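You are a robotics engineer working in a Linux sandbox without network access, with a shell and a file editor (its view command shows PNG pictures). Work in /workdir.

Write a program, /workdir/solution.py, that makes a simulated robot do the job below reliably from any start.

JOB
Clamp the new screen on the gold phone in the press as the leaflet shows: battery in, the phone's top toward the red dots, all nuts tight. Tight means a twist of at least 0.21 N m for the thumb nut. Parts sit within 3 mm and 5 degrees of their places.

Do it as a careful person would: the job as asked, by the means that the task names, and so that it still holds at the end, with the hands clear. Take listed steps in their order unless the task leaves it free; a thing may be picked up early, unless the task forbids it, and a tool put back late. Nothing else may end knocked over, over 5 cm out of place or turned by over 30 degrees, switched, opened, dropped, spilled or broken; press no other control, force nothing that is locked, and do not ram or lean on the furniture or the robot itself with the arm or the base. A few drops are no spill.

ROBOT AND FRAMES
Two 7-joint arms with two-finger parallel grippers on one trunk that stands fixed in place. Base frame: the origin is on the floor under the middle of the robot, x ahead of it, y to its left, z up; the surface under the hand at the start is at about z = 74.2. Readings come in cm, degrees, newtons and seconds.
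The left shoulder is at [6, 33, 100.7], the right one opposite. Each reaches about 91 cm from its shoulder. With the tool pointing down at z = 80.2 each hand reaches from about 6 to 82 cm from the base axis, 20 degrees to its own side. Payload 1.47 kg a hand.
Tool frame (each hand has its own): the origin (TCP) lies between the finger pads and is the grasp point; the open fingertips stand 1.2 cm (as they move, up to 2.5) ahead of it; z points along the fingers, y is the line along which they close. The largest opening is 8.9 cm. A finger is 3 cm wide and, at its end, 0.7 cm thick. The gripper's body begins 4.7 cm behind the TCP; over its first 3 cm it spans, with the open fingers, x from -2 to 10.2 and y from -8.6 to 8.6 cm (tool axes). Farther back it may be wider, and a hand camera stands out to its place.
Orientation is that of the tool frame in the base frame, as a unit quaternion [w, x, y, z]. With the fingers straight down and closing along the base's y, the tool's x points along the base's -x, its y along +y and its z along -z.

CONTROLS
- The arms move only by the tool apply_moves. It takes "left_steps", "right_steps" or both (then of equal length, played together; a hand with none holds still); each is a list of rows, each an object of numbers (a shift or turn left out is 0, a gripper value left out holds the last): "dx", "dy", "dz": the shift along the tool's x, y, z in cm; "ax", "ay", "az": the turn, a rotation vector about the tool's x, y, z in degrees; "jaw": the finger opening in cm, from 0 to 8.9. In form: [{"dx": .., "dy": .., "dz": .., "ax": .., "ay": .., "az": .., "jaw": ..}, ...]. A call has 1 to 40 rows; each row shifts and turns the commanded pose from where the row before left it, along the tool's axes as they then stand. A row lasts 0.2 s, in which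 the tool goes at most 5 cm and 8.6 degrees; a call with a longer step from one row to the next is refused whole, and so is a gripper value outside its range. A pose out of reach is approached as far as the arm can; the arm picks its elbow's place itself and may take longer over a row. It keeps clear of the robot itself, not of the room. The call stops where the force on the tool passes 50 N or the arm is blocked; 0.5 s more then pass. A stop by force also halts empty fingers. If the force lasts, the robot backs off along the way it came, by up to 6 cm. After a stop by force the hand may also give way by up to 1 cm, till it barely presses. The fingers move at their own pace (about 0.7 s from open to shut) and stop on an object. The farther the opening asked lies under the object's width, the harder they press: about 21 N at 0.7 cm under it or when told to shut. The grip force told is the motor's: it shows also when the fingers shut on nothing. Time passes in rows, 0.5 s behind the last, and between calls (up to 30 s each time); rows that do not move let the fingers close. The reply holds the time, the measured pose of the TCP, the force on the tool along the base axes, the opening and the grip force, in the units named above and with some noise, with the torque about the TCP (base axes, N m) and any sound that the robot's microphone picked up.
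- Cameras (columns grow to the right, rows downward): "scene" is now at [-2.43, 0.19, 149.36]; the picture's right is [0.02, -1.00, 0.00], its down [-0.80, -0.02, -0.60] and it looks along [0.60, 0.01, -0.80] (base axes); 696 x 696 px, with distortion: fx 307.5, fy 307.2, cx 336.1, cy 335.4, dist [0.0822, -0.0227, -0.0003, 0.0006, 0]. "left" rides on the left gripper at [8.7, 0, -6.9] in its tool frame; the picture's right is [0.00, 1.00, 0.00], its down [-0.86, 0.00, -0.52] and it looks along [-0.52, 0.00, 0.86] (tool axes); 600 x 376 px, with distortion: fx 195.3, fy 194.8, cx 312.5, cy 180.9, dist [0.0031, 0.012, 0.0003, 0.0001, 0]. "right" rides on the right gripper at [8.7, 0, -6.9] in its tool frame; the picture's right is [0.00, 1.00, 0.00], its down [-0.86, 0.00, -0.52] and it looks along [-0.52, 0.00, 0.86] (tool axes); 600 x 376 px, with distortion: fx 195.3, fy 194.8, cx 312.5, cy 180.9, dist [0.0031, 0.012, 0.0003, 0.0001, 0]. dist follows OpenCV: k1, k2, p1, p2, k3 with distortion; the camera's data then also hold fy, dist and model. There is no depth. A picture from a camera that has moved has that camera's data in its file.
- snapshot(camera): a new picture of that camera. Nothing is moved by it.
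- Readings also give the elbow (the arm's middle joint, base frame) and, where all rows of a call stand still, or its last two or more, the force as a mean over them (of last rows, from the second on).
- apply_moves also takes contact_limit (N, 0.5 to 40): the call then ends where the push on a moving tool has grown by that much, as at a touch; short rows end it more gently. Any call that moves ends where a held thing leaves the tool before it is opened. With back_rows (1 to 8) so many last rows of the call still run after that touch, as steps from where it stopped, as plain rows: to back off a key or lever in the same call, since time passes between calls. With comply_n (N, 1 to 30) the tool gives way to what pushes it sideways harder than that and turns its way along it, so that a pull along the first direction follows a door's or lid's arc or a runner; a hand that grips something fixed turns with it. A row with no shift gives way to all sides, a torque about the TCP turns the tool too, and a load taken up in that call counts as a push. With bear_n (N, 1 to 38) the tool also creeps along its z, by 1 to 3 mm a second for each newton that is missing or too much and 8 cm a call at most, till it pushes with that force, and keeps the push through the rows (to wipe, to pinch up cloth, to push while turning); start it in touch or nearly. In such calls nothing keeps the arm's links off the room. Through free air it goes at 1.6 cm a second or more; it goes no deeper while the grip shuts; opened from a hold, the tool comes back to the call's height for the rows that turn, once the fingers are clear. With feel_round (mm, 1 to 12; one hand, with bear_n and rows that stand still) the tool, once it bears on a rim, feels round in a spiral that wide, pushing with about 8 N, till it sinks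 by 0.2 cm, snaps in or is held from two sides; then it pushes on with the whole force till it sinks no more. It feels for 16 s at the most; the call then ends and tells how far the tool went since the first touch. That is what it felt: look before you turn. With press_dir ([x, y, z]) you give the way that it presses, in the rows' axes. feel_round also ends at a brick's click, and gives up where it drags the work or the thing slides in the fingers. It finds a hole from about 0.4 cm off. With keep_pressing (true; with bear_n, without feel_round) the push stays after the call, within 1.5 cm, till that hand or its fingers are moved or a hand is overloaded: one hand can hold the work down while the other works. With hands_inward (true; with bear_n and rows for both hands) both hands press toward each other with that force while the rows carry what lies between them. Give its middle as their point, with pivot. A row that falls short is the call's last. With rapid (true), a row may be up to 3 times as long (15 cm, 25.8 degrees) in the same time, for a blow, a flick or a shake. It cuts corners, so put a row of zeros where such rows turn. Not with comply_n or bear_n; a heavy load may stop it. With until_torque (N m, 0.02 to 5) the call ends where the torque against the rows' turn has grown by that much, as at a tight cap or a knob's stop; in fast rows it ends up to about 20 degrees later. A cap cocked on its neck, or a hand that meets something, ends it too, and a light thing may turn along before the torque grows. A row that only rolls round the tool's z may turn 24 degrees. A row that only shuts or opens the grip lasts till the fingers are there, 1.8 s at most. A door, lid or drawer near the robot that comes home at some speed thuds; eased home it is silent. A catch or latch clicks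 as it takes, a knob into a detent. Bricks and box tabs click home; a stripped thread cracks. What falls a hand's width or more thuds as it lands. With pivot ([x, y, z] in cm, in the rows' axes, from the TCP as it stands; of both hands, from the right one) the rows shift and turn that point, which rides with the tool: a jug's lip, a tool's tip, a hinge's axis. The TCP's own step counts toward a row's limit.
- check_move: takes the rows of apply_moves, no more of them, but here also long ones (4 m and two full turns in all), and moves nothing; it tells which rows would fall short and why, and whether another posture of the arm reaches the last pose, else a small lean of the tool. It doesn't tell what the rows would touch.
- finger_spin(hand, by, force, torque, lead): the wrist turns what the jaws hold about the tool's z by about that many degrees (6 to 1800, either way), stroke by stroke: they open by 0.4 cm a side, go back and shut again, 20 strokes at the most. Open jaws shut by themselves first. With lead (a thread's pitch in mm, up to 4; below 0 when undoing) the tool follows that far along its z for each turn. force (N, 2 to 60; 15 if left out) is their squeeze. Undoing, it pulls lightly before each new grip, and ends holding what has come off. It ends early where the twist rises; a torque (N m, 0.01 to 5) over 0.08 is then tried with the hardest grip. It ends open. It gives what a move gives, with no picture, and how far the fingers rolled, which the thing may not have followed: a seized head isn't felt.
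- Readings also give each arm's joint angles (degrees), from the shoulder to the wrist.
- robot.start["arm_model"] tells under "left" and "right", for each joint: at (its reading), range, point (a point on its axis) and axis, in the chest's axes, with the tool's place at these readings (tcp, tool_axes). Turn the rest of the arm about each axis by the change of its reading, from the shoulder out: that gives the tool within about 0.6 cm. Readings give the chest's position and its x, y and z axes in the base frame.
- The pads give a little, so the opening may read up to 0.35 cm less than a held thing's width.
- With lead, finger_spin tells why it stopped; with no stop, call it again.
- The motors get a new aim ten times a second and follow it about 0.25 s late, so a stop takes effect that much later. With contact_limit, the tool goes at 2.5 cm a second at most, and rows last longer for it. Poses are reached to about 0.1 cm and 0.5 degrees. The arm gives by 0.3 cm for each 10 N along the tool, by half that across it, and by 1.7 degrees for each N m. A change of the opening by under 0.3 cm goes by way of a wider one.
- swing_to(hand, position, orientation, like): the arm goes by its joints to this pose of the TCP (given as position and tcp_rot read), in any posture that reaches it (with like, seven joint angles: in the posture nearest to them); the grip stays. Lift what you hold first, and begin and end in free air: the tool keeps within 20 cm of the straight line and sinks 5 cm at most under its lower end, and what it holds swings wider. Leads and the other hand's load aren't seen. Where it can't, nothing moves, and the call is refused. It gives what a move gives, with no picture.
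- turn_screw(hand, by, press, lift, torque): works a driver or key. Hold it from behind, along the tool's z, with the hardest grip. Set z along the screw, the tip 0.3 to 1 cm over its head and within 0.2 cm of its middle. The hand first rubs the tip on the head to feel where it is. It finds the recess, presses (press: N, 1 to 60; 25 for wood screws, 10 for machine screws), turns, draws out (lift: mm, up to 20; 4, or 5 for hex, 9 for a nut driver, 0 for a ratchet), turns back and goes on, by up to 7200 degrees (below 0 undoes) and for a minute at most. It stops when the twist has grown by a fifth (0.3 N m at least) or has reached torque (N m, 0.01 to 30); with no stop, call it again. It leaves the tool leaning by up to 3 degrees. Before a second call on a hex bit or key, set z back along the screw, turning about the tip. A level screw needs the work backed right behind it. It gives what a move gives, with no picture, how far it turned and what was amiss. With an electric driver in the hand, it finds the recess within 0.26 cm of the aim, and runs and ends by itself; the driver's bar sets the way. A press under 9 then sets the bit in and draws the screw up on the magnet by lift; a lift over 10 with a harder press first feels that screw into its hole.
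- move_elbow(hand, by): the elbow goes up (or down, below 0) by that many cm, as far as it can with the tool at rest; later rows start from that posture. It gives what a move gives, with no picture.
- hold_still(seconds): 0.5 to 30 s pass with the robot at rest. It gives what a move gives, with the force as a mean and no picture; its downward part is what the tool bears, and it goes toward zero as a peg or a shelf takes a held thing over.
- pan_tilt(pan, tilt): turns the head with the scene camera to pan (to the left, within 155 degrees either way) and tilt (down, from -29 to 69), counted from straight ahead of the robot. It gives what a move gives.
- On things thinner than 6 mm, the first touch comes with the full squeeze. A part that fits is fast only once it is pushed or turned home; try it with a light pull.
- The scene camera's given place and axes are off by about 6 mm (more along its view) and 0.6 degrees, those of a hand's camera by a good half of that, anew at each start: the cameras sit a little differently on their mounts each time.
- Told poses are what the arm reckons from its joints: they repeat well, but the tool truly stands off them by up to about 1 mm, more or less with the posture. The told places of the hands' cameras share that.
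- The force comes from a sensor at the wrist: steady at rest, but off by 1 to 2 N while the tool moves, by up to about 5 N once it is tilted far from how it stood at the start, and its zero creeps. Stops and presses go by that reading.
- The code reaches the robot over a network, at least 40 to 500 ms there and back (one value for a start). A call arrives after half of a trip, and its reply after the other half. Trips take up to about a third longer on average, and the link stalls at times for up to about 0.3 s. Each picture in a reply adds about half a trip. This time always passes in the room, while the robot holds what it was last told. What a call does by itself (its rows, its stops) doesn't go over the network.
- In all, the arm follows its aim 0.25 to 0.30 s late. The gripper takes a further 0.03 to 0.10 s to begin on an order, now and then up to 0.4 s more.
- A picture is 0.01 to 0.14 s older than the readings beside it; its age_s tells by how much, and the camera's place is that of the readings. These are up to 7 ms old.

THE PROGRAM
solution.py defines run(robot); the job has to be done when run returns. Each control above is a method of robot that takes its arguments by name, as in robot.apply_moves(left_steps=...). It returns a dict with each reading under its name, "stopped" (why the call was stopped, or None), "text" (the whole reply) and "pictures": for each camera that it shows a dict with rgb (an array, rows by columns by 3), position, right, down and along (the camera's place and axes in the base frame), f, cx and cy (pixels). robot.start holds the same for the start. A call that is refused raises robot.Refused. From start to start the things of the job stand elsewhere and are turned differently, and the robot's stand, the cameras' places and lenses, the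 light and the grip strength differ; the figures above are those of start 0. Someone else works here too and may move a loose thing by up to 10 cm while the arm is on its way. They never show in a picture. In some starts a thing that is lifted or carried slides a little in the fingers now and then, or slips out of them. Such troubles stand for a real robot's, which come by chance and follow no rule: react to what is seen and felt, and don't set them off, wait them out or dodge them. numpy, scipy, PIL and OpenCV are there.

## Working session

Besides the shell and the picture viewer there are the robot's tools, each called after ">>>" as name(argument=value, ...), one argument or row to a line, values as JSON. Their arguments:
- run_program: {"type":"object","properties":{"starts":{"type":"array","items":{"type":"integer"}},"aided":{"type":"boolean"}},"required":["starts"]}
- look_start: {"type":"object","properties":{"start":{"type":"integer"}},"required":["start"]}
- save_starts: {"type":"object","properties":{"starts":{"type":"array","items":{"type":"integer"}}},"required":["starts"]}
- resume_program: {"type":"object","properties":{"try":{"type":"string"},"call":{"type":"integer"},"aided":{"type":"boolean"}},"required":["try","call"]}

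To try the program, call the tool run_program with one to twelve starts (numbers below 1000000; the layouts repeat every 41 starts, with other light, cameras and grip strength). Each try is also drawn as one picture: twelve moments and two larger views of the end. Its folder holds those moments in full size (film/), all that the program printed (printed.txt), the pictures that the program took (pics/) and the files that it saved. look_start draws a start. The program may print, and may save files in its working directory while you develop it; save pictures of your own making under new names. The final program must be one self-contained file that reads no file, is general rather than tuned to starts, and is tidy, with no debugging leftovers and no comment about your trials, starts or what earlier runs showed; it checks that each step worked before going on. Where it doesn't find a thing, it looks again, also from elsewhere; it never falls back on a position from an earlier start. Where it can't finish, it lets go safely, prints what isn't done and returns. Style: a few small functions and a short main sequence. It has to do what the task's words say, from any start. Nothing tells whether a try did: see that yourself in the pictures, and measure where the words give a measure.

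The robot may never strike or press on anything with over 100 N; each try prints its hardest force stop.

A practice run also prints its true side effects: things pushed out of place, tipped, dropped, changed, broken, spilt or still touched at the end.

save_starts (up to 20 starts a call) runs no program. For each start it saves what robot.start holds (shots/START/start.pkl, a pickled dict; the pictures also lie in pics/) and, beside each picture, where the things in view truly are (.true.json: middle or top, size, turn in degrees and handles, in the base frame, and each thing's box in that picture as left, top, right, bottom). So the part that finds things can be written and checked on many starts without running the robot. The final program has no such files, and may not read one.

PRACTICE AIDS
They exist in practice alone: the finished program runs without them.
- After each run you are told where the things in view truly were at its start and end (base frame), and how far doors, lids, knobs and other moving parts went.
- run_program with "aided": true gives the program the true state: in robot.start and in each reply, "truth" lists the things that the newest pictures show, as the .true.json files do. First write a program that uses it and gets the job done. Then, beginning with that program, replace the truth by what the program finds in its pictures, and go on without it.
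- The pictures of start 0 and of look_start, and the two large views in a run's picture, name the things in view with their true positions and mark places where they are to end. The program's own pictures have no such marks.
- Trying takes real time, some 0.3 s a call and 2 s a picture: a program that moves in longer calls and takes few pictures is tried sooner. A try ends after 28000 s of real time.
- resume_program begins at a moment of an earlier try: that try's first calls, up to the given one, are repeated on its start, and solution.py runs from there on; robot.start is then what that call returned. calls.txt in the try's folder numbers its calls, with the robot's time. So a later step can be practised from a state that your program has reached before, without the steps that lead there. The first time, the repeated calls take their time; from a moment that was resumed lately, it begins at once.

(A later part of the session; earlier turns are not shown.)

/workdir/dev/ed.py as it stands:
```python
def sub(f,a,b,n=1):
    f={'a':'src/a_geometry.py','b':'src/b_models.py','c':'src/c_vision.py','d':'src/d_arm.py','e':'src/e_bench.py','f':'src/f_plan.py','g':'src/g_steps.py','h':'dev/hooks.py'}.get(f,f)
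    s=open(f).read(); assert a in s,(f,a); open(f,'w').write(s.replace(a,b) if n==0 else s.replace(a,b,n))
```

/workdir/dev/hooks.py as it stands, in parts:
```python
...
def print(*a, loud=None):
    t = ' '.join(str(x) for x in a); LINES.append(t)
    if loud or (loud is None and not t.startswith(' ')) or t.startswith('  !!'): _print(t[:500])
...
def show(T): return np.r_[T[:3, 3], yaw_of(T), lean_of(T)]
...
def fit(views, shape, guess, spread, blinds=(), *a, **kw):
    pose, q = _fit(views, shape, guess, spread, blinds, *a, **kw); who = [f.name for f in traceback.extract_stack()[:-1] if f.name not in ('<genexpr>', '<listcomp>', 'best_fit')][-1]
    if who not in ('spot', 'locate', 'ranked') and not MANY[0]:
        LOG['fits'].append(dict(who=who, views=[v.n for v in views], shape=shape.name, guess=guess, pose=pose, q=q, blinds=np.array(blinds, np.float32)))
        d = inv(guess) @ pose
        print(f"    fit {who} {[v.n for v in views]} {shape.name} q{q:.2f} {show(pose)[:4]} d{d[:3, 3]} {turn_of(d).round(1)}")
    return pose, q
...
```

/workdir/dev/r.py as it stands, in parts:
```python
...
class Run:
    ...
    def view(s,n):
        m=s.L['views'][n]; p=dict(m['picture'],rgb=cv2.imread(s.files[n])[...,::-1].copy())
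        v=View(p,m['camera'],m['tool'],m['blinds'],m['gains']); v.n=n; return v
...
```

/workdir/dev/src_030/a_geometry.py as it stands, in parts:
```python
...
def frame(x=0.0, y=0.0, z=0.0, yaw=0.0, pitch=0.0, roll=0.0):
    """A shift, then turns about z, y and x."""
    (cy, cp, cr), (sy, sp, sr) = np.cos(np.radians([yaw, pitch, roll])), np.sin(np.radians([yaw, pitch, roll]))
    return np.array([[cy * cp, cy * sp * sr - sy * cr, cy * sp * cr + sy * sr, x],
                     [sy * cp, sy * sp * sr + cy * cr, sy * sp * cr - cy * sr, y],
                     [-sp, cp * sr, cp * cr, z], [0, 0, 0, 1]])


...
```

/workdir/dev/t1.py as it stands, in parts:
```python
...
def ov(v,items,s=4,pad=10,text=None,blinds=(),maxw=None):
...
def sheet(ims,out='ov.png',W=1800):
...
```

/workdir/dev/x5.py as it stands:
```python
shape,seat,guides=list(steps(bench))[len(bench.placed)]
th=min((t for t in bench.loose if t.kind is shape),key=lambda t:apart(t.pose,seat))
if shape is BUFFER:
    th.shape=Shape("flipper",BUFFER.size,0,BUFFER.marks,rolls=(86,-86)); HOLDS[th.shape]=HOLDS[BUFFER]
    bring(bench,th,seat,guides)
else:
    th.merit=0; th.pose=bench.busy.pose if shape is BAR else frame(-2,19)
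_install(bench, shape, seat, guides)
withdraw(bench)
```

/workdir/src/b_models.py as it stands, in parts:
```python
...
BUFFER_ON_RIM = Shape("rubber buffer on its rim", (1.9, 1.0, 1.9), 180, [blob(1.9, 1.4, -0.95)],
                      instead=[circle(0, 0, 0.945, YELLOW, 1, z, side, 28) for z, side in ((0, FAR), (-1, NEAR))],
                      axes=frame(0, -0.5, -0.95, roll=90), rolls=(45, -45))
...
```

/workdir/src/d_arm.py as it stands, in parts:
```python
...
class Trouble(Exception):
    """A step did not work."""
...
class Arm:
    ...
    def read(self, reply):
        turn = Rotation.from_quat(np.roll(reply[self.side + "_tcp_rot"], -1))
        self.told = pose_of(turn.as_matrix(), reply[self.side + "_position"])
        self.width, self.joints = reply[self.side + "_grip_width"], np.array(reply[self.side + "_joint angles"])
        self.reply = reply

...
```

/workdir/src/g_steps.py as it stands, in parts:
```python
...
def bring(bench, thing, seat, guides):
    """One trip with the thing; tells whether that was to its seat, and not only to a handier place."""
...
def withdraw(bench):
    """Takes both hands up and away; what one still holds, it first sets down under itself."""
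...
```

>>> resume_program(
  try="runs/030_start42",
  call=464,
)

```text
start 42: the program ran to its end; ended at 1143 s after 114 calls; force stops 0; side effects: none; picture: runs/035_start42/film.png
truly, at the start (base frame, cm): end stop middle [37.5, -30.5, 75.1], turned -34.0 degrees; end stop middle [66.8, -20.2, 75.3], turned -56.0 degrees; silicone pad middle [51.0, 16.2, 75.7], turned -93.0 degrees; silicone pad middle [67.0, 15.5, 75.7], turned -93.0 degrees; open phone middle [51.4, 25.1, 75.8], turned -93.0 degrees; flat battery pack middle [51.8, 34.1, 75.7], turned -93.0 degrees; new screen middle [67.4, 24.4, 75.6], turned -93.0 degrees; press plate middle [67.7, 33.4, 76.0], turned -93.0 degrees; clamp bar middle [40.4, -17.3, 74.7], turned 1.0 degrees; clamp bar middle [57.3, -17.8, 74.8], turned 56.0 degrees; rubber buffer middle [45.1, -30.0, 74.6], turned -120.0 degrees; rubber buffer middle [49.2, -41.1, 74.7], turned -71.0 degrees; rubber buffer middle [43.4, 3.5, 74.5], turned 38.0 degrees; rubber buffer middle [74.8, -23.3, 74.7], turned -28.0 degrees; thumb nut middle [37.8, 1.7, 74.7], turned 42.0 degrees; thumb nut middle [73.8, -7.4, 74.9], turned -110.0 degrees
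truly, at the end (base frame, cm): end stop middle [51.2, -0.5, 76.5], turned 90.0 degrees; end stop middle [64.9, -0.4, 76.5], turned -90.0 degrees; press plate middle [58.0, -0.5, 77.8], turned -90.0 degrees; clamp bar middle [54.3, -0.4, 78.9], turned 90.0 degrees; clamp bar middle [61.7, -0.5, 78.9], turned 90.0 degrees; rubber buffer middle [54.2, -5.3, 80.0], turned -99.0 degrees; rubber buffer middle [54.2, 4.3, 80.0], turned -120.0 degrees; rubber buffer middle [61.7, -5.3, 80.0], turned -8.0 degrees; thumb nut middle [37.8, 1.7, 74.7], turned 42.0 degrees; thumb nut middle [73.8, -7.4, 74.9], turned -110.0 degrees; thumb nut middle [67.8, -12.4, 74.9], turned -124.0 degrees; thumb nut middle [61.8, 4.3, 81.2], turned -113.0 degrees; green mended phone middle [50.0, -49.0, 82.2], turned -180.0 degrees; parts board middle [59.4, 24.8, 74.8], turned -92.0 degrees; purple mended phone middle [54.0, -49.0, 82.2], turned -180.0 degrees; red mended phone middle [58.0, -49.0, 82.2], turned -180.0 degrees
 found thumb nut on its rim [  -9.52   20.03    2.11 -119.56    0.  ] 0.8 call 470
 found thumb nut on its rim [  -9.5   -14.59    1.62 -138.95    0.  ] 0.84 call 508
 found thumb nut [-11.33 -15.68   0.31   0.     0.  ] 1.0 call 533
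end call 578 real 529
```

>>> resume_program(
  try="runs/030_start41",
  call=291,
)

```text
start 41: the program ran to its end; ended at 530 s after 52 calls; force stops 0; side effects: none; picture: runs/036_start41/film.png
truly, at the start (base frame, cm): end stop middle [44.5, -17.6, 75.3], turned 128.0 degrees; end stop middle [61.4, -27.8, 75.3], turned 56.0 degrees; silicone pad middle [52.6, 19.8, 75.7], turned -88.0 degrees; silicone pad middle [68.6, 20.5, 75.7], turned -88.0 degrees; open phone middle [52.3, 28.8, 75.8], turned -88.0 degrees; flat battery pack middle [51.9, 37.8, 75.7], turned -88.0 degrees; new screen middle [68.2, 29.5, 75.6], turned -88.0 degrees; press plate middle [67.9, 38.4, 76.0], turned -88.0 degrees; clamp bar middle [51.1, -9.4, 74.8], turned -177.0 degrees; clamp bar middle [62.8, -14.1, 74.8], turned -83.0 degrees; rubber buffer middle [42.5, -26.8, 74.5], turned -136.0 degrees; rubber buffer middle [39.5, 3.3, 74.5], turned -31.0 degrees; rubber buffer middle [49.2, -3.0, 74.7], turned 153.0 degrees; rubber buffer middle [54.6, -23.3, 74.7], turned 118.0 degrees; thumb nut middle [81.6, -24.0, 74.7], turned 103.0 degrees; thumb nut middle [74.4, 4.6, 74.9], turned 148.0 degrees
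truly, at the end (base frame, cm): end stop middle [64.9, 4.5, 76.5], turned -90.0 degrees; end stop middle [51.2, 4.5, 76.5], turned 90.0 degrees; press plate middle [58.1, 4.5, 77.8], turned -90.0 degrees; clamp bar middle [61.7, 4.5, 78.9], turned -90.0 degrees; clamp bar middle [54.2, 4.6, 78.9], turned -90.0 degrees; rubber buffer middle [42.5, -26.8, 74.5], turned -136.0 degrees; rubber buffer middle [61.9, 9.4, 80.0], turned -44.0 degrees; rubber buffer middle [47.6, -10.6, 75.1], turned 64.0 degrees; rubber buffer middle [54.6, -23.3, 74.7], turned 118.0 degrees; thumb nut middle [81.6, -24.0, 74.7], turned 103.0 degrees; thumb nut middle [74.4, 4.6, 74.9], turned 148.0 degrees; thumb nut middle [39.8, 8.2, 74.7], turned 170.0 degrees; thumb nut middle [68.6, -14.4, 74.9], turned 36.0 degrees; green mended phone middle [50.0, -44.0, 82.2], turned -180.0 degrees; purple mended phone middle [54.0, -44.0, 82.2], turned -180.0 degrees; parts board middle [60.3, 29.1, 74.8], turned -88.0 degrees
 found rubber buffer on its rim [ -10.5   -15.18    1.14 -115.73    0.  ] 0.75 call 316
end call 343 real 119
```

```bash
cd /workdir && cat > dev/t16.py <<'E'
exec(open('dev/r.py').read().split("if __name__")[0])
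R=Run('36_41'); ns=[n for n in sorted(R.L['views']) if n<=316][-2:]; vs=[R.view(n) for n in ns]; ims=[]
for P in (frame(-10.5,-15.18,1.14,-115.7),frame(-10.45,-15.1,.7,-115.7)):
    p,q=fit(vs,BUFFER_ON_RIM,P,(0.5,0.5,0.5,4,6,6)); print(show(p),q); ims+=[ov(v,[(BUFFER_ON_RIM,p)],maxw=300,text=f'{v.n} {q:.2f}') for v in vs]
sheet(ims)
E
python dev/t16.py; cat >> dev/x5.py <<'E'
E
python - <<'E'
exec(open('/workdir/dev/ed.py').read())
sub('dev/x5.py','''    bring(bench,th,seat,guides)
''','''    bring(bench,th,seat,guides)
    while not bring(bench,th,seat,guides): pass
    withdraw(bench); raise Trouble('done')
''')
E
python dev/build.py until 0 extra dev/x5.py 30_54:9:296 30_42:14:464 30_41:10:291 | tail -1
```

```text
[ -10.5   -15.17    1.11 -116.74    2.99] 0.8214285714285714
[ -10.51  -15.18    1.1  -116.87    3.16] 0.8214285714285714
1512 lines
```

View /workdir/ov.png

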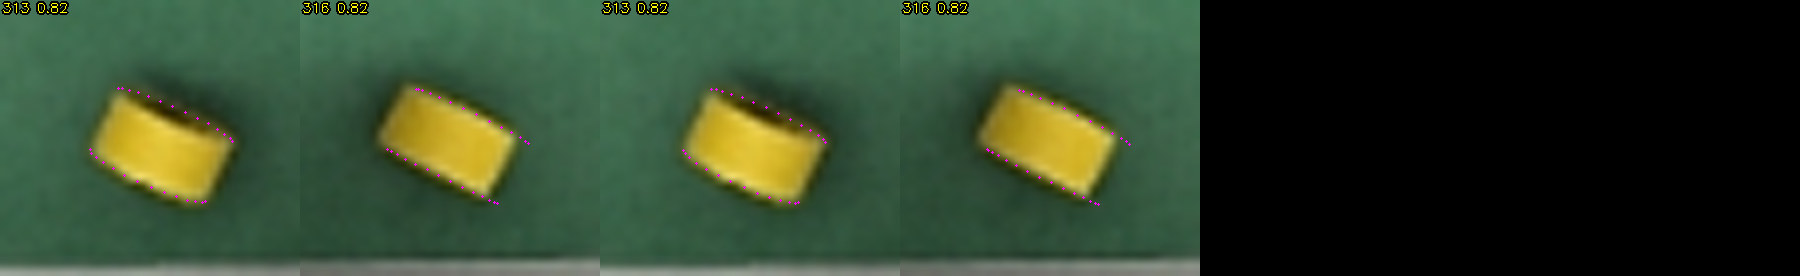

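>>> resume_program(
  try="runs/030_start41",
  call=291,
)

```text
start 41: the program ran to its end; ended at 571 s after 76 calls; force stops 0; side effects: none; picture: runs/037_start41/film.png
truly, at the start (base frame, cm): end stop middle [44.5, -17.6, 75.3], turned 128.0 degrees; end stop middle [61.4, -27.8, 75.3], turned 56.0 degrees; silicone pad middle [52.6, 19.8, 75.7], turned -88.0 degrees; silicone pad middle [68.6, 20.5, 75.7], turned -88.0 degrees; open phone middle [52.3, 28.8, 75.8], turned -88.0 degrees; flat battery pack middle [51.9, 37.8, 75.7], turned -88.0 degrees; new screen middle [68.2, 29.5, 75.6], turned -88.0 degrees; press plate middle [67.9, 38.4, 76.0], turned -88.0 degrees; clamp bar middle [51.1, -9.4, 74.8], turned -177.0 degrees; clamp bar middle [62.8, -14.1, 74.8], turned -83.0 degrees; rubber buffer middle [42.5, -26.8, 74.5], turned -136.0 degrees; rubber buffer middle [39.5, 3.3, 74.5], turned -31.0 degrees; rubber buffer middle [49.2, -3.0, 74.7], turned 153.0 degrees; rubber buffer middle [54.6, -23.3, 74.7], turned 118.0 degrees; thumb nut middle [81.6, -24.0, 74.7], turned 103.0 degrees; thumb nut middle [74.4, 4.6, 74.9], turned 148.0 degrees
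truly, at the end (base frame, cm): end stop middle [64.9, 4.5, 76.5], turned -90.0 degrees; end stop middle [51.2, 4.5, 76.5], turned 90.0 degrees; silicone pad middle [58.0, 4.5, 75.6], turned -90.0 degrees; silicone pad middle [58.0, 4.5, 77.1], turned -90.0 degrees; open phone middle [58.0, 4.4, 76.2], turned -90.0 degrees; new screen middle [58.1, 4.5, 76.7], turned -90.0 degrees; press plate middle [58.1, 4.5, 77.8], turned -90.0 degrees; clamp bar middle [61.7, 4.5, 78.9], turned -90.0 degrees; clamp bar middle [54.2, 4.6, 78.9], turned -90.0 degrees; rubber buffer middle [42.5, -26.8, 74.5], turned -136.0 degrees; rubber buffer middle [39.5, 3.3, 74.5], turned -31.0 degrees; rubber buffer middle [61.7, 9.3, 80.0], turned -169.0 degrees; rubber buffer middle [54.6, -23.3, 74.7], turned 118.0 degrees; thumb nut middle [81.6, -24.0, 74.7], turned 103.0 degrees; thumb nut middle [74.4, 4.6, 74.9], turned 148.0 degrees; thumb nut middle [39.8, 8.2, 74.7], turned 170.0 degrees
 found rubber buffer on its rim [ -10.55  -15.31    1.27 -110.96    0.  ] 0.81 call 316
 found rubber buffer [-10.01 -14.94  -0.12   6.64   0.  ] 1.0 call 346
CRASH Trouble('done') [('run', 1503), ('<module>', 7)]
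end call 367 real 208
```

```bash
cd /workdir && python dev/build.py && rm -rf dev/src_038 && cp -r src dev/src_038
```

```text
1512 lines
```

>>> run_program(
  starts=[48,43,44,50,51,52,55,58,60,42,46,54],
)

```text
start 48: the program ran to its end; ended at 1607 s after 591 calls; force stops 0; side effects: none; picture: runs/038_start48/film.png
truly, at the start (base frame, cm): end stop middle [47.0, -26.8, 75.3], turned 57.0 degrees; end stop middle [56.3, -36.3, 75.3], turned -22.0 degrees; silicone pad middle [44.9, 13.9, 75.6], turned -90.0 degrees; silicone pad middle [60.9, 14.0, 75.7], turned -90.0 degrees; open phone middle [44.8, 22.9, 75.7], turned -90.0 degrees; flat battery pack middle [44.8, 31.9, 75.6], turned -90.0 degrees; new screen middle [60.8, 23.0, 75.6], turned -90.0 degrees; press plate middle [60.8, 32.0, 76.0], turned -90.0 degrees; clamp bar middle [69.8, -17.3, 74.8], turned 40.0 degrees; clamp bar middle [71.1, -31.7, 74.8], turned -62.0 degrees; rubber buffer middle [43.6, 1.7, 74.5], turned -72.0 degrees; rubber buffer middle [59.4, -13.8, 74.7], turned -154.0 degrees; rubber buffer middle [39.2, -13.7, 74.5], turned 173.0 degrees; rubber buffer middle [54.8, -22.0, 74.7], turned -130.0 degrees; thumb nut middle [70.5, -4.5, 74.9], turned -29.0 degrees; thumb nut middle [50.6, -13.3, 74.9], turned 67.0 degrees
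truly, at the end (base frame, cm): end stop middle [64.9, -0.5, 76.5], turned -90.0 degrees; end stop middle [51.2, -0.5, 76.5], turned 90.0 degrees; press plate middle [58.1, -0.5, 77.8], turned -90.0 degrees; clamp bar middle [61.8, -0.4, 78.9], turned 90.0 degrees; clamp bar middle [54.2, -0.4, 78.9], turned 90.0 degrees; rubber buffer middle [54.1, -5.2, 80.0], turned -76.0 degrees; rubber buffer middle [61.9, 4.3, 80.0], turned -150.0 degrees; rubber buffer middle [54.3, 4.3, 80.0], turned 173.0 degrees; rubber buffer middle [61.8, -5.2, 80.0], turned -113.0 degrees; thumb nut middle [61.8, -5.3, 81.2], turned 54.0 degrees; thumb nut middle [54.2, -5.3, 81.2], turned 151.0 degrees; thumb nut middle [61.8, 4.3, 81.2], turned 149.0 degrees; thumb nut middle [54.2, 4.3, 81.2], turned -11.0 degrees; green mended phone middle [50.0, -49.0, 82.2], turned -180.0 degrees; purple mended phone middle [54.0, -49.0, 82.2], turned -180.0 degrees; parts board middle [52.8, 22.9, 74.8], turned -90.0 degrees
end call 591 real 2456

start 43: the program ran to its end; ended at 1038 s after 537 calls; force stops 0; side effects: none; picture: runs/038_start43/film.png
truly, at the start (base frame, cm): end stop middle [51.8, -17.6, 75.3], turned -40.0 degrees; end stop middle [46.3, 3.0, 75.1], turned -126.0 degrees; silicone pad middle [53.3, 17.4, 75.7], turned -99.0 degrees; silicone pad middle [69.1, 14.9, 75.7], turned -99.0 degrees; open phone middle [54.7, 26.3, 75.7], turned -99.0 degrees; flat battery pack middle [56.1, 35.1, 75.6], turned -99.0 degrees; new screen middle [70.5, 23.8, 75.6], turned -99.0 degrees; press plate middle [71.9, 32.7, 76.0], turned -99.0 degrees; clamp bar middle [37.8, -20.5, 74.6], turned -8.0 degrees; clamp bar middle [74.8, -9.5, 74.8],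 turned -80.0 degrees; rubber buffer middle [51.2, -33.6, 74.7], turned 173.0 degrees; rubber buffer middle [56.6, -35.3, 74.7], turned 8.0 degrees; rubber buffer middle [56.3, -26.5, 74.7], turned 117.0 degrees; rubber buffer middle [35.2, -26.5, 74.5], turned 135.0 degrees; thumb nut middle [64.7, -28.4, 74.9], turned 77.0 degrees; thumb nut middle [60.9, -14.4, 74.9], turned 37.0 degrees
truly, at the end (base frame, cm): end stop middle [56.1, -0.5, 76.5], turned 90.0 degrees; end stop middle [69.9, -0.5, 76.5], turned -89.0 degrees; silicone pad middle [63.0, -0.5, 77.1], turned -90.0 degrees; silicone pad middle [63.0, -0.5, 75.6], turned -90.0 degrees; open phone middle [63.0, -0.5, 76.2], turned -90.0 degrees; new screen middle [62.9, -0.5, 76.7], turned -90.0 degrees; press plate middle [63.0, -0.5, 77.8], turned -90.0 degrees; clamp bar middle [59.2, -0.4, 78.9], turned 90.0 degrees; clamp bar middle [66.9, -0.4, 78.9], turned -90.0 degrees; rubber buffer middle [59.2, -5.3, 80.0], turned -179.0 degrees; rubber buffer middle [62.0, -19.8, 74.7], turned 32.0 degrees; rubber buffer middle [66.9, 4.3, 80.0], turned 24.0 degrees; rubber buffer middle [35.2, -26.5, 74.5], turned 135.0 degrees; thumb nut middle [64.7, -28.4, 74.9], turned 77.0 degrees; thumb nut middle [60.9, -14.4, 74.9], turned 37.0 degrees; thumb nut middle [63.8, -36.9, 74.9], turned -88.0 degrees
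he commanded pose is now the measured one
 found rubber buffer on its rim [ -1.28 -19.55   0.74 -56.69  21.82] 0.79 call 375
  !! take: the rubber buffer on its rim is not where it was seen
Trying again: the rubber buffer on its rim is not where it was seen
 found rubber buffer on its rim [ -1.74 -19.23   0.36 -85.72  36.78] 0.91 call 388
  !! take: something is in the way to the rubber buffer on its rim
Trying again: something is in the way to the rubber buffer on its rim
 found rubber buffer on its rim [ -1.76 -19.29   0.3  -84.41  38.26] 0.95 call 410
  !! take: the rubber buffer on its rim is not where it was seen
Trying again: the rubber buffer on its rim is not where it was seen
 found rubber buffer on its rim [ -1.75 -19.37   0.45 -85.09  37.83] 0.91 call 426
  !! take: the rubber buffer on its rim is not where it was seen
Trying again: the rubber buffer on its rim is not where it was seen
 found rubber buffer on its rim [ -1.73 -19.42   0.34 -83.99  37.97] 0.95 call 442
  !! take: the rubber buffer on its rim is not where it was seen
Trying again: the rubber buffer on its rim is not where it was seen
 found rubber buffer on its rim [ -1.74 -19.16   0.32 -87.98  38.89] 0.86 call 458
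  !! take: the rubber buffer on its rim is not where it was seen
Trying again: the rubber buffer on its rim is not where it was seen
 found rubber buffer on its rim [ -1.71 -19.35   0.22 -80.93  35.5 ] 0.88 call 472
  !! take: the rubber buffer on its rim is not where it was seen
Trying again: the rubber buffer on its rim is not where it was seen
 found rubber buffer on its rim [ -1.76 -19.35   0.39 -82.39  39.07] 0.95 call 488
  !! take: the rubber buffer on its rim is not where it was seen
Trying again: the rubber buffer on its rim is not where it was seen
 found rubber buffer on its rim [ -1.75 -19.34   0.32 -84.54  38.76] 0.95 call 502
  !! take: the rubber buffer on its rim is not where it was seen
Trying again: the rubber buffer on its rim is not where it was seen
 found rubber buffer on its rim [ -1.7  -19.6    0.32 -62.84  40.72] 0.93 call 516
  !! take: the rubber buffer on its rim is not where it was seen
Trying again: the rubber buffer on its rim is not where it was seen
 found rubber buffer on its rim [ -1.75 -19.28   0.42 -84.13  36.92] 0.91 call 530
  !! take: the rubber buffer on its rim is not where it was seen
Trying again: the rubber buffer on its rim is not where it was seen
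The job is not done: the rubber buffer is not in place
end call 537 real 1642

start 44: the program ran to its end; ended at 2495 s after 897 calls; force stops 0; side effects: none; picture: runs/038_start44/film.png
truly, at the start (base frame, cm): end stop middle [58.1, -26.6, 75.3], turned -102.0 degrees; end stop middle [44.1, -4.0, 75.3], turned -170.0 degrees; silicone pad middle [54.4, 11.4, 75.7], turned -92.0 degrees; silicone pad middle [70.4, 10.9, 75.7], turned -92.0 degrees; open phone middle [54.7, 20.4, 75.8], turned -92.0 degrees; flat battery pack middle [55.0, 29.4, 75.7], turned -92.0 degrees; new screen middle [70.7, 19.9, 75.6], turned -92.0 degrees; press plate middle [71.0, 28.9, 76.0], turned -92.0 degrees; clamp bar middle [77.6, -46.5, 74.8], turned -6.0 degrees; clamp bar middle [70.5, -21.6, 74.8], turned -83.0 degrees; rubber buffer middle [46.9, -29.0, 74.7], turned -70.0 degrees; rubber buffer middle [52.2, -15.2, 74.7], turned -17.0 degrees; rubber buffer middle [45.4, -15.0, 74.7], turned -134.0 degrees; rubber buffer middle [83.5, -32.4, 74.5], turned 80.0 degrees; thumb nut middle [35.6, -14.8, 74.7], turned 81.0 degrees; thumb nut middle [65.2, -44.4, 74.9], turned -161.0 degrees
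truly, at the end (base frame, cm): end stop middle [51.2, -5.5, 76.5], turned 90.0 degrees; end stop middle [64.9, -5.5, 76.5], turned -90.0 degrees; press plate middle [58.0, -5.5, 77.8], turned -90.0 degrees; clamp bar middle [54.1, -5.4, 78.9], turned 90.0 degrees; clamp bar middle [61.9, -5.4, 78.9], turned 90.0 degrees; rubber buffer middle [61.9, -10.3, 80.0], turned -52.0 degrees; thumb nut middle [54.2, -10.3, 81.2], turned 164.0 degrees; thumb nut middle [54.2, -0.7, 81.2], turned -159.0 degrees; thumb nut middle [61.8, -0.7, 81.2], turned -114.0 degrees; thumb nut middle [61.8, -10.3, 81.2], turned 125.0 degrees; green mended phone middle [50.0, -54.0, 82.2], turned -180.0 degrees; purple mended phone middle [54.0, -54.0, 82.2], turned -180.0 degrees; parts board middle [62.7, 20.2, 74.8], turned -92.0 degrees; red mended phone middle [58.0, -54.0, 82.2], turned -180.0 degrees; blue mended phone middle [62.0, -54.0, 82.2], turned -180.0 degrees; phone stand middle [58.0, -54.0, 75.9], turned -90.0 degrees
  !! insert: the rubber buffer has moved in the fingers
Trying again: the rubber buffer has moved in the fingers
 found rubber buffer on its rim [-10.41 -14.92   0.39 -83.93  30.11] 0.93 call 388
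 found rubber buffer on its rim [ -9.6  -15.06   0.42  72.53  40.93] 0.91 call 418
  !! take: something is in the way to the rubber buffer on its rim
Trying again: something is in the way to the rubber buffer on its rim
 found rubber buffer on its rim [ -9.46 -15.13   0.34 -80.54  31.6 ] 0.93 call 440
 found rubber buffer on its rim [ -9.61 -15.2    0.43 -85.31  39.44] 0.95 call 471
 found rubber buffer on its rim [ -9.7  -15.21   0.37 -84.86  38.97] 0.95 call 502
 found rubber buffer on its rim [ -9.73 -15.09   0.39 -85.03  40.  ] 0.95 call 531
  !! take: something is in the way to the rubber buffer on its rim
Trying again: something is in the way to the rubber buffer on its rim
 found rubber buffer on its rim [ -9.6  -15.1    0.42 -82.79  30.14] 0.88 call 554
  !! take: the rubber buffer on its rim is not where it was seen
Trying again: the rubber buffer on its rim is not where it was seen
 found rubber buffer [ -9.13 -15.1   -0.08  -1.23   0.  ] 0.86 call 572
  !! take: the held thing has left the fingers
Trying again: the held thing has left the fingers
  !! look_for: stopped in row 1 (right hand): the held thing left the tool; the commanded pose is now the measured one
Trying again: stopped in row 1 (right hand): the held thing left the tool; the commanded pose is now the measured one
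 found thumb nut [-10.14 -14.78   0.33  -0.53   0.  ] 1.0 call 852
end call 897 real 3435

start 50: the program ran to its end; ended at 2102 s after 827 calls; force stops 0; side effects: none; picture: runs/038_start50/film.png
truly, at the start (base frame, cm): end stop middle [86.5, -25.6, 75.1], turned -131.0 degrees; end stop middle [61.6, -18.7, 75.3], turned -129.0 degrees; silicone pad middle [47.9, 20.5, 75.7], turned -77.0 degrees; silicone pad middle [63.5, 24.0, 75.7], turned -77.0 degrees; open phone middle [46.0, 29.2, 75.7], turned -77.0 degrees; flat battery pack middle [44.0, 38.0, 75.6], turned -77.0 degrees; new screen middle [61.6, 32.8, 75.6], turned -77.0 degrees; press plate middle [59.6, 41.5, 76.0], turned -77.0 degrees; clamp bar middle [69.5, -3.5, 74.8], turned 76.0 degrees; clamp bar middle [70.4, -18.6, 74.8], turned 113.0 degrees; rubber buffer middle [37.4, 6.4, 74.5], turned -131.0 degrees; rubber buffer middle [69.1, -31.9, 74.7], turned 39.0 degrees; rubber buffer middle [41.5, -0.7, 74.5], turned 143.0 degrees; rubber buffer middle [77.5, -23.3, 74.7], turned -9.0 degrees; thumb nut middle [63.2, -29.0, 74.9], turned 116.0 degrees; thumb nut middle [62.8, -6.1, 74.9], turned 47.0 degrees
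truly, at the end (base frame, cm): end stop middle [51.1, 4.5, 76.5], turned 90.0 degrees; end stop middle [64.9, 4.5, 76.5], turned -90.0 degrees; silicone pad middle [58.0, 4.5, 75.6], turned -90.0 degrees; silicone pad middle [58.0, 4.5, 77.1], turned -90.0 degrees; open phone middle [58.0, 4.5, 76.2], turned -90.0 degrees; new screen middle [58.1, 4.6, 76.7], turned -90.0 degrees; press plate middle [58.0, 4.5, 77.8], turned -90.0 degrees; clamp bar middle [61.8, 4.5, 78.9], turned 89.0 degrees; clamp bar middle [54.2, 4.6, 78.9], turned -90.0 degrees; rubber buffer middle [54.2, -0.2, 80.0], turned -130.0 degrees; rubber buffer middle [54.3, 9.3, 80.0], turned 52.0 degrees; rubber buffer middle [61.9, -0.4, 80.0], turned 1.0 degrees; thumb nut middle [54.2, 9.3, 81.2], turned -141.0 degrees; thumb nut middle [61.8, 9.3, 81.2], turned 91.0 degrees; thumb nut middle [61.8, -0.3, 81.2], turned -94.0 degrees; thumb nut middle [54.2, -0.3, 81.2], turned -133.0 degrees
  !! take: the held thing has left the fingers
Trying again: the held thing has left the fingers
  !! look_for: stopped in row 2 (left hand): the held thing left the tool; the commanded pose is now the measured one
Trying again: stopped in row 2 (left hand): the held thing left the tool; the commanded pose is now the measured one
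 found phone [-11.92  24.59   0.62  12.8    0.  ] 0.92 call 197
  !! take: the thumb nut is not where it was seen
Trying again: the thumb nut is not where it was seen
 found thumb nut [-19.77 -30.03   0.04   0.05   0.  ] 1.0 call 551
  !! take: the held thing has left the fingers
Trying again: the held thing has left the fingers
  !! look_for: stopped in row 2 (right hand): the held thing left the tool; the commanded pose is now the measured one
Trying again: stopped in row 2 (right hand): the held thing left the tool; the commanded pose is now the measured one
 found thumb nut [-19.64 -29.82   0.15  -0.71   0.  ] 1.0 call 571
  !! insert: stopped in row 17 (right hand): the held thing left the tool; the commanded pose is now the measured one
Trying again: stopped in row 17 (right hand): the held thing left the tool; the commanded pose is now the measured one
 found thumb nut on its rim [ -1.08 -10.09   1.55 101.23   0.  ] 0.66 call 671
 found thumb nut on its rim [ -9.94 -15.05   1.39 133.23   0.  ] 0.84 call 709
 found thumb nut [ -9.5  -16.02   0.29   2.38   0.  ] 1.0 call 736
end call 827 real 3176

start 51: the program ran to its end; ended at 1588 s after 616 calls; force stops 0; side effects: none; picture: runs/038_start51/film.png
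truly, at the start (base frame, cm): end stop middle [54.5, -27.2, 75.3], turned 47.0 degrees; end stop middle [42.6, 13.4, 75.3], turned 128.0 degrees; silicone pad middle [44.4, 31.8, 75.7], turned -114.0 degrees; silicone pad middle [59.0, 25.4, 75.7], turned -114.0 degrees; open phone middle [48.0, 40.0, 75.7], turned -114.0 degrees; flat battery pack middle [51.7, 48.3, 75.6], turned -114.0 degrees; new screen middle [62.7, 33.6, 75.6], turned -114.0 degrees; press plate middle [66.3, 41.8, 76.0], turned -114.0 degrees; clamp bar middle [37.6, -29.0, 74.6], turned -67.0 degrees; clamp bar middle [43.2, -0.9, 74.7], turned 64.0 degrees; rubber buffer middle [62.6, -2.6, 74.7], turned -27.0 degrees; rubber buffer middle [62.5, -21.7, 74.7], turned 101.0 degrees; rubber buffer middle [62.3, -17.6, 74.7], turned -99.0 degrees; rubber buffer middle [75.2, -28.2, 74.6], turned 153.0 degrees; thumb nut middle [67.0, -9.4, 74.9], turned 90.0 degrees; thumb nut middle [52.1, -12.2, 74.9], turned -30.0 degrees
truly, at the end (base frame, cm): end stop middle [51.2, 9.5, 76.5], turned 90.0 degrees; end stop middle [64.9, 9.5, 76.5], turned -90.0 degrees; press plate middle [58.0, 9.5, 77.8], turned -90.0 degrees; clamp bar middle [54.2, 9.5, 78.9], turned 90.0 degrees; clamp bar middle [61.8, 9.6, 78.9], turned 91.0 degrees; rubber buffer middle [61.7, 14.3, 80.0], turned -30.0 degrees; rubber buffer middle [61.8, 4.8, 80.0], turned 123.0 degrees; rubber buffer middle [54.1, 4.6, 80.0], turned -99.0 degrees; rubber buffer middle [54.2, 14.3, 80.0], turned 173.0 degrees; thumb nut middle [61.8, 4.7, 81.2], turned 176.0 degrees; thumb nut middle [54.2, 4.7, 81.2], turned 56.0 degrees; thumb nut middle [61.8, 14.3, 81.2], turned 98.0 degrees; thumb nut middle [54.2, 14.3, 81.2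], turned 45.0 degrees; green mended phone middle [50.0, -39.0, 82.2], turned -180.0 degrees; parts board middle [55.4, 36.8, 74.8], turned -114.0 degrees; purple mended phone middle [54.0, -39.0, 82.2], turned -180.0 degrees
  !! take: the end stop is not where it was seen
Trying again: the end stop is not where it was seen
 found end stop [  -4.16  -26.71    1.08 -129.13    0.  ] 0.95 call 116
Trying again: the silicone pad does not sit right
 found silicone pad [ 0.09 -0.02  0.54  0.22  0.  ] 0.88 call 169
end call 616 real 2399

start 52: the program ran to its end; ended at 1873 s after 592 calls; force stops 0; side effects: none; picture: runs/038_start52/film.png
truly, at the start (base frame, cm): end stop middle [39.7, -3.3, 75.1], turned 28.0 degrees; end stop middle [50.9, -5.3, 75.3], turned -9.0 degrees; silicone pad middle [53.5, 17.2, 75.7], turned -81.0 degrees; silicone pad middle [69.3, 19.6, 75.7], turned -81.0 degrees; open phone middle [52.1, 26.0, 75.8], turned -81.0 degrees; flat battery pack middle [50.7, 34.9, 75.7], turned -81.0 degrees; new screen middle [67.9, 28.5, 75.6], turned -81.0 degrees; press plate middle [66.5, 37.4, 76.0], turned -81.0 degrees; clamp bar middle [78.2, -30.1, 74.8], turned -94.0 degrees; clamp bar middle [57.1, -19.6, 74.8], turned 71.0 degrees; rubber buffer middle [53.0, -31.9, 74.7], turned 170.0 degrees; rubber buffer middle [45.9, -36.2, 74.7], turned -1.0 degrees; rubber buffer middle [65.5, -6.1, 74.7], turned -176.0 degrees; rubber buffer middle [62.6, -17.9, 74.7], turned 0.0 degrees; thumb nut middle [66.2, -13.4, 74.9], turned 150.0 degrees; thumb nut middle [46.5, -21.9, 74.9], turned 149.0 degrees
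truly, at the end (base frame, cm): end stop middle [51.1, 4.5, 76.5], turned 90.0 degrees; end stop middle [64.9, 4.5, 76.5], turned -90.0 degrees; silicone pad middle [58.0, 4.5, 77.1], turned -90.0 degrees; press plate middle [58.0, 4.5, 77.8], turned -90.0 degrees; clamp bar middle [54.2, 4.6, 78.9], turned -90.0 degrees; clamp bar middle [61.8, 4.5, 78.9], turned 90.0 degrees; rubber buffer middle [61.9, 9.3, 80.0], turned -161.0 degrees; rubber buffer middle [54.3, -0.3, 80.0], turned 13.0 degrees; thumb nut middle [54.2, -0.3, 81.2], turned -141.0 degrees; thumb nut middle [61.8, -0.3, 81.2], turned -113.0 degrees; thumb nut middle [54.2, 9.3, 81.2], turned 105.0 degrees; thumb nut middle [61.8, 9.3, 81.2], turned 128.0 degrees; green mended phone middle [50.0, -44.0, 82.2], turned -180.0 degrees; purple mended phone middle [54.0, -44.0, 82.2], turned -180.0 degrees; parts board middle [60.0, 27.3, 74.8], turned -81.0 degrees; red mended phone middle [58.0, -44.0, 82.2], turned -180.0 degrees
end call 592 real 2842

start 55: the program ran to its end; ended at 1507 s after 596 calls; force stops 0; side effects: none; picture: runs/038_start55/film.png
truly, at the start (base frame, cm): end stop middle [51.2, -16.1, 75.3], turned 47.0 degrees; end stop middle [71.0, 8.2, 75.3], turned -55.0 degrees; silicone pad middle [49.9, 23.2, 75.8], turned -95.0 degrees; silicone pad middle [65.9, 21.6, 75.8], turned -95.0 degrees; open phone middle [50.8, 32.1, 75.8], turned -95.0 degrees; flat battery pack middle [51.6, 41.1, 75.7], turned -95.0 degrees; new screen middle [66.7, 30.6, 75.6], turned -95.0 degrees; press plate middle [67.6, 39.6, 76.0], turned -95.0 degrees; clamp bar middle [40.9, 9.7, 74.6], turned -97.0 degrees; clamp bar middle [63.8, -27.0, 74.8],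 turned -83.0 degrees; rubber buffer middle [73.7, -0.8, 74.7], turned -136.0 degrees; rubber buffer middle [74.0, -33.8, 74.7], turned 68.0 degrees; rubber buffer middle [46.9, 2.6, 74.7], turned 109.0 degrees; rubber buffer middle [37.6, -19.2, 74.5], turned 59.0 degrees; thumb nut middle [43.4, -16.1, 74.7], turned -86.0 degrees; thumb nut middle [78.7, -34.0, 74.7], turned -24.0 degrees
truly, at the end (base frame, cm): end stop middle [51.1, 4.5, 76.5], turned 90.0 degrees; end stop middle [64.8, 4.5, 76.5], turned -90.0 degrees; silicone pad middle [58.0, 4.5, 77.1], turned -90.0 degrees; silicone pad middle [58.0, 4.5, 75.6], turned -90.0 degrees; open phone middle [58.0, 4.5, 76.2], turned -90.0 degrees; press plate middle [58.0, 4.5, 77.8], turned -90.0 degrees; clamp bar middle [61.8, 4.5, 78.9], turned -90.0 degrees; clamp bar middle [54.1, 4.5, 78.9], turned 90.0 degrees; rubber buffer middle [61.8, 9.3, 80.0], turned -140.0 degrees; rubber buffer middle [54.3, -0.4, 80.0], turned 96.0 degrees; rubber buffer middle [61.8, -0.3, 80.0], turned 33.0 degrees; thumb nut middle [61.8, -0.3, 81.2], turned -1.0 degrees; thumb nut middle [54.2, 9.3, 81.2], turned 139.0 degrees; thumb nut middle [54.2, -0.3, 81.2], turned 7.0 degrees; thumb nut middle [61.8, 9.3, 81.2], turned -131.0 degrees; green mended phone middle [50.0, -44.0, 82.2], turned -180.0 degrees
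end call 596 real 2300

start 58: the program ran to its end; ended at 2026 s after 662 calls; force stops 0; side effects: none; picture: runs/038_start58/film.png
truly, at the start (base frame, cm): end stop middle [51.3, -22.9, 75.3], turned 10.0 degrees; end stop middle [40.4, -11.1, 75.1], turned -66.0 degrees; silicone pad middle [50.3, 24.6, 75.8], turned -107.0 degrees; silicone pad middle [65.5, 19.8, 75.8], turned -107.0 degrees; open phone middle [52.9, 33.2, 75.8], turned -107.0 degrees; flat battery pack middle [55.6, 41.8, 75.7], turned -107.0 degrees; new screen middle [68.2, 28.4, 75.6], turned -107.0 degrees; press plate middle [70.9, 37.0, 76.0], turned -107.0 degrees; clamp bar middle [79.5, -20.5, 74.8], turned -3.0 degrees; clamp bar middle [66.9, -19.8, 74.8], turned -105.0 degrees; rubber buffer middle [53.2, -5.2, 74.7], turned 15.0 degrees; rubber buffer middle [61.4, -26.7, 74.7], turned 118.0 degrees; rubber buffer middle [79.5, -25.3, 74.5], turned -38.0 degrees; rubber buffer middle [52.2, -12.6, 74.7], turned 164.0 degrees; thumb nut middle [73.4, -2.2, 74.9], turned -94.0 degrees; thumb nut middle [72.8, -10.9, 74.9], turned -72.0 degrees
truly, at the end (base frame, cm): end stop middle [51.1, 4.5, 76.5], turned 90.0 degrees; end stop middle [64.9, 4.5, 76.5], turned -90.0 degrees; press plate middle [58.1, 4.5, 77.8], turned -90.0 degrees; clamp bar middle [54.2, 4.5, 78.9], turned 90.0 degrees; clamp bar middle [61.7, 4.5, 78.9], turned -90.0 degrees; rubber buffer middle [61.8, 9.3, 80.0], turned -1.0 degrees; rubber buffer middle [61.8, -0.2, 80.0], turned 131.0 degrees; rubber buffer middle [54.2, 9.3, 80.0], turned -21.0 degrees; rubber buffer middle [54.2, -0.3, 80.0], turned 164.0 degrees; thumb nut middle [54.2, -0.3, 81.2], turned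 8.0 degrees; thumb nut middle [61.8, -0.3, 81.2], turned -18.0 degrees; thumb nut middle [54.2, 9.3, 81.2], turned -133.0 degrees; thumb nut middle [61.8, 9.3, 81.2], turned -143.0 degrees; green mended phone middle [50.0, -44.0, 82.2], turned -180.0 degrees; parts board middle [60.6, 30.8, 74.8], turned -107.0 degrees; purple mended phone middle [54.0, -44.0, 82.2], turned -180.0 degrees
  !! insert: stopped in row 10 (left hand): the held thing left the tool; the commanded pose is now the measured one
Trying again: stopped in row 10 (left hand): the held thing left the tool; the commanded pose is now the measured one
 found silicone pad [-3.07 10.81 -0.25  8.82  0.  ] 1.0 call 237
end call 662 real 2934

start 60: the program ran to its end; ended at 1562 s after 634 calls; force stops 0; side effects: none; picture: runs/038_start60/film.png
truly, at the start (base frame, cm): end stop middle [56.0, -8.5, 75.3], turned -43.0 degrees; end stop middle [61.9, -28.1, 75.3], turned -8.0 degrees; silicone pad middle [45.0, 21.7, 75.7], turned -109.0 degrees; silicone pad middle [60.1, 16.4, 75.7], turned -109.0 degrees; open phone middle [47.9, 30.2, 75.8], turned -109.0 degrees; flat battery pack middle [50.9, 38.7, 75.7], turned -109.0 degrees; new screen middle [63.0, 24.9, 75.6], turned -109.0 degrees; press plate middle [66.0, 33.4, 76.0], turned -109.0 degrees; clamp bar middle [64.7, -15.4, 74.8], turned -88.0 degrees; clamp bar middle [71.6, -17.6, 74.8], turned -92.0 degrees; rubber buffer middle [71.3, -3.8, 74.7], turned -33.0 degrees; rubber buffer middle [58.1, -34.1, 74.7], turned -47.0 degrees; rubber buffer middle [38.5, -2.2, 74.5], turned 18.0 degrees; rubber buffer middle [86.6, -21.8, 74.5], turned 163.0 degrees; thumb nut middle [52.5, -20.3, 74.9],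 turned -157.0 degrees; thumb nut middle [65.4, -4.4, 74.9], turned 122.0 degrees
truly, at the end (base frame, cm): end stop middle [64.9, 4.5, 76.5], turned -90.0 degrees; end stop middle [51.1, 4.5, 76.5], turned 90.0 degrees; press plate middle [58.1, 4.5, 77.8], turned -90.0 degrees; clamp bar middle [61.8, 4.6, 78.9], turned -90.0 degrees; clamp bar middle [54.3, 4.6, 78.9], turned -90.0 degrees; thumb nut middle [61.8, -0.3, 81.2], turned -86.0 degrees; thumb nut middle [54.2, -0.3, 81.2], turned 134.0 degrees; thumb nut middle [54.2, 9.3, 81.2], turned -167.0 degrees; thumb nut middle [61.8, 9.3, 81.2], turned 81.0 degrees; green mended phone middle [50.0, -44.0, 82.2], turned -180.0 degrees; purple mended phone middle [54.0, -44.0, 82.2], turned -180.0 degrees; parts board middle [55.5, 27.5, 74.8], turned -109.0 degrees; red mended phone middle [58.0, -44.0, 82.2], turned -180.0 degrees; blue mended phone middle [62.0, -44.0, 82.2], turned -180.0 degrees; phone stand middle [58.0, -44.0, 75.9], turned -90.0 degrees; yellow mended phone middle [66.0, -44.0, 82.2], turned -180.0 degrees
end call 634 real 2454

start 42: the program ran to its end; ended at 1862 s after 767 calls; force stops 0; side effects: none; picture: runs/038_start42/film.png
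truly, at the start (base frame, cm): end stop middle [37.5, -30.5, 75.1], turned -34.0 degrees; end stop middle [66.8, -20.2, 75.3], turned -56.0 degrees; silicone pad middle [51.0, 16.2, 75.7], turned -93.0 degrees; silicone pad middle [67.0, 15.5, 75.7], turned -93.0 degrees; open phone middle [51.4, 25.1, 75.8], turned -93.0 degrees; flat battery pack middle [51.8, 34.1, 75.7], turned -93.0 degrees; new screen middle [67.4, 24.4, 75.6], turned -93.0 degrees; press plate middle [67.7, 33.4, 76.0], turned -93.0 degrees; clamp bar middle [40.4, -17.3, 74.7], turned 1.0 degrees; clamp bar middle [57.3, -17.8, 74.8], turned 56.0 degrees; rubber buffer middle [45.1, -30.0, 74.6], turned -120.0 degrees; rubber buffer middle [49.2, -41.1, 74.7], turned -71.0 degrees; rubber buffer middle [43.4, 3.5, 74.5], turned 38.0 degrees; rubber buffer middle [74.8, -23.3, 74.7], turned -28.0 degrees; thumb nut middle [37.8, 1.7, 74.7], turned 42.0 degrees; thumb nut middle [73.8, -7.4, 74.9], turned -110.0 degrees
truly, at the end (base frame, cm): end stop middle [51.1, -0.5, 76.5], turned 90.0 degrees; end stop middle [64.9, -0.5, 76.5], turned -90.0 degrees; silicone pad middle [58.0, -0.5, 75.6], turned -90.0 degrees; silicone pad middle [58.0, -0.5, 77.1], turned -90.0 degrees; open phone middle [58.0, -0.5, 76.2], turned -90.0 degrees; press plate middle [58.1, -0.5, 77.8], turned -90.0 degrees; clamp bar middle [54.2, -0.4, 78.9], turned 90.0 degrees; clamp bar middle [61.9, -0.4, 78.9], turned 90.0 degrees; rubber buffer middle [54.2, -5.3, 80.0], turned -32.0 degrees; rubber buffer middle [54.3, 4.3, 80.0], turned -137.0 degrees; thumb nut middle [54.2, 4.3, 81.2], turned 129.0 degrees; thumb nut middle [61.8, -5.3, 81.2], turned -36.0 degrees; thumb nut middle [54.2, -5.3, 81.2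], turned -37.0 degrees; thumb nut middle [61.8, 4.3, 81.2], turned -18.0 degrees; green mended phone middle [50.0, -49.0, 82.2], turned -180.0 degrees; parts board middle [59.4, 24.8, 74.8], turned -93.0 degrees
  !! insert: the rubber buffer has moved in the fingers
Trying again: the rubber buffer has moved in the fingers
 found rubber buffer on its rim [-10.35 -14.95   0.35 -85.86  27.83] 0.95 call 364
 found rubber buffer on its rim [ -9.48 -15.17   0.41 -86.81  28.95] 0.93 call 395
 found rubber buffer on its rim [ -9.56 -14.87   0.35  67.86  36.6 ] 0.95 call 427
 found rubber buffer on its rim [-10.22 -14.35   0.53 -89.9   28.36] 0.95 call 455
  !! take: the rubber buffer on its rim is not where it was seen
Trying again: the rubber buffer on its rim is not where it was seen
 found rubber buffer [-14.89  -7.73  -0.33  -0.45   0.  ] 0.96 call 474
end call 767 real 2749

start 46: the program ran to its end; ended at 2225 s after 733 calls; force stops 0; side effects: none; picture: runs/038_start46/film.png
truly, at the start (base frame, cm): end stop middle [48.8, -21.0, 75.3], turned -157.0 degrees; end stop middle [45.7, -10.7, 75.1], turned 27.0 degrees; silicone pad middle [50.7, 15.1, 75.7], turned -79.0 degrees; silicone pad middle [66.3, 18.3, 75.7], turned -78.0 degrees; open phone middle [48.9, 23.9, 75.7], turned -79.0 degrees; flat battery pack middle [47.1, 32.7, 75.6], turned -78.0 degrees; new screen middle [64.5, 27.1, 75.6], turned -78.0 degrees; press plate middle [62.8, 35.9, 76.0], turned -78.0 degrees; clamp bar middle [62.6, -18.5, 74.8], turned 98.0 degrees; clamp bar middle [71.6, -31.3, 74.8], turned 35.0 degrees; rubber buffer middle [43.7, -35.6, 74.5], turned 149.0 degrees; rubber buffer middle [84.4, -31.3, 74.5], turned 45.0 degrees;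 rubber buffer middle [52.3, 7.9, 74.7], turned -28.0 degrees; rubber buffer middle [79.7, -13.2, 74.7], turned 5.0 degrees; thumb nut middle [55.9, -9.2, 74.9], turned 99.0 degrees; thumb nut middle [70.3, -17.6, 74.9], turned -21.0 degrees
truly, at the end (base frame, cm): end stop middle [56.2, -0.5, 76.5], turned 90.0 degrees; end stop middle [69.9, -0.5, 76.5], turned -90.0 degrees; press plate middle [63.0, -0.5, 77.8], turned -90.0 degrees; clamp bar middle [66.9, -0.4, 78.9], turned -90.0 degrees; clamp bar middle [59.2, -0.5, 78.9], turned 90.0 degrees; rubber buffer middle [59.2, 4.4, 80.0], turned 173.0 degrees; rubber buffer middle [66.8, -5.3, 80.0], turned 122.0 degrees; rubber buffer middle [66.8, 4.2, 80.0], turned -36.0 degrees; rubber buffer middle [59.2, -5.3, 80.0], turned 21.0 degrees; thumb nut middle [59.2, -5.3, 81.2], turned 98.0 degrees; thumb nut middle [66.8, -5.3, 81.2], turned 66.0 degrees; thumb nut middle [59.2, 4.3, 81.2], turned 140.0 degrees; thumb nut middle [66.8, 4.3, 81.2], turned 94.0 degrees; green mended phone middle [55.0, -49.0, 82.2], turned -180.0 degrees; purple mended phone middle [59.0, -49.0, 82.2], turned -180.0 degrees; parts board middle [56.7, 25.5, 74.8], turned -78.0 degrees
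  !! insert: the silicone pad does not go in
Trying again: the silicone pad does not go in
 found silicone pad [ 3.53 18.65  0.67 11.4   0.  ] 1.0 call 215
  !! take: the rubber buffer is not where it was seen
Trying again: the rubber buffer is not where it was seen
 found rubber buffer [-24.37 -41.1   -0.38  -5.44   0.  ] 0.93 call 490
end call 733 real 3258

start 54: the program ran to its end; ended at 1677 s after 587 calls; force stops 0; side effects: none; picture: runs/038_start54/film.png
truly, at the start (base frame, cm): end stop middle [45.8, -14.8, 75.3], turned 156.0 degrees; end stop middle [55.2, -18.9, 75.3], turned -70.0 degrees; silicone pad middle [54.1, 14.8, 75.8], turned -81.0 degrees; silicone pad middle [69.8, 17.4, 75.8], turned -81.0 degrees; open phone middle [52.6, 23.7, 75.9], turned -81.0 degrees; flat battery pack middle [51.1, 32.6, 75.7], turned -81.0 degrees; new screen middle [68.4, 26.3, 75.6], turned -81.0 degrees; press plate middle [66.9, 35.2, 75.9], turned -81.0 degrees; clamp bar middle [65.8, -21.4, 74.8], turned -105.0 degrees; clamp bar middle [85.5, -30.3, 74.6], turned 1.0 degrees; rubber buffer middle [74.3, -9.5, 74.7], turned -140.0 degrees; rubber buffer middle [34.0, -11.7, 74.5], turned 1.0 degrees; rubber buffer middle [45.7, -30.4, 74.7], turned -70.0 degrees; rubber buffer middle [71.4, -24.5, 74.7], turned 49.0 degrees; thumb nut middle [66.5, -31.4, 74.9], turned 114.0 degrees; thumb nut middle [40.2, -28.0, 74.7], turned 136.0 degrees
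truly, at the end (base frame, cm): end stop middle [51.1, -0.5, 76.5], turned 89.0 degrees; end stop middle [64.9, -0.5, 76.5], turned -90.0 degrees; press plate middle [58.1, -0.6, 77.8], turned -90.0 degrees; clamp bar middle [61.8, -0.4, 78.9], turned -90.0 degrees; clamp bar middle [54.2, -0.5, 78.9], turned 90.0 degrees; rubber buffer middle [54.2, -5.3, 80.0], turned -3.0 degrees; rubber buffer middle [54.2, 4.4, 80.0], turned -51.0 degrees; thumb nut middle [61.8, -5.3, 81.2], turned -146.0 degrees; thumb nut middle [54.2, 4.3, 81.2], turned -137.0 degrees; thumb nut middle [61.8, 4.3, 81.2], turned -127.0 degrees; thumb nut middle [54.2, -5.3, 81.2], turned 145.0 degrees; green mended phone middle [50.0, -49.0, 82.2], turned -180.0 degrees; parts board middle [60.5, 25.0, 74.8], turned -81.0 degrees; purple mended phone middle [54.0, -49.0, 82.2], turned -180.0 degrees; red mended phone middle [58.0, -49.0, 82.2], turned -180.0 degrees; blue mended phone middle [62.0, -49.0, 82.2], turned -180.0 degrees
  !! take: the end stop is not where it was seen
Trying again: the end stop is not where it was seen
 found end stop [ -7.12 -23.04   1.1  116.23   0.  ] 1.0 call 97
end call 587 real 2491
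```

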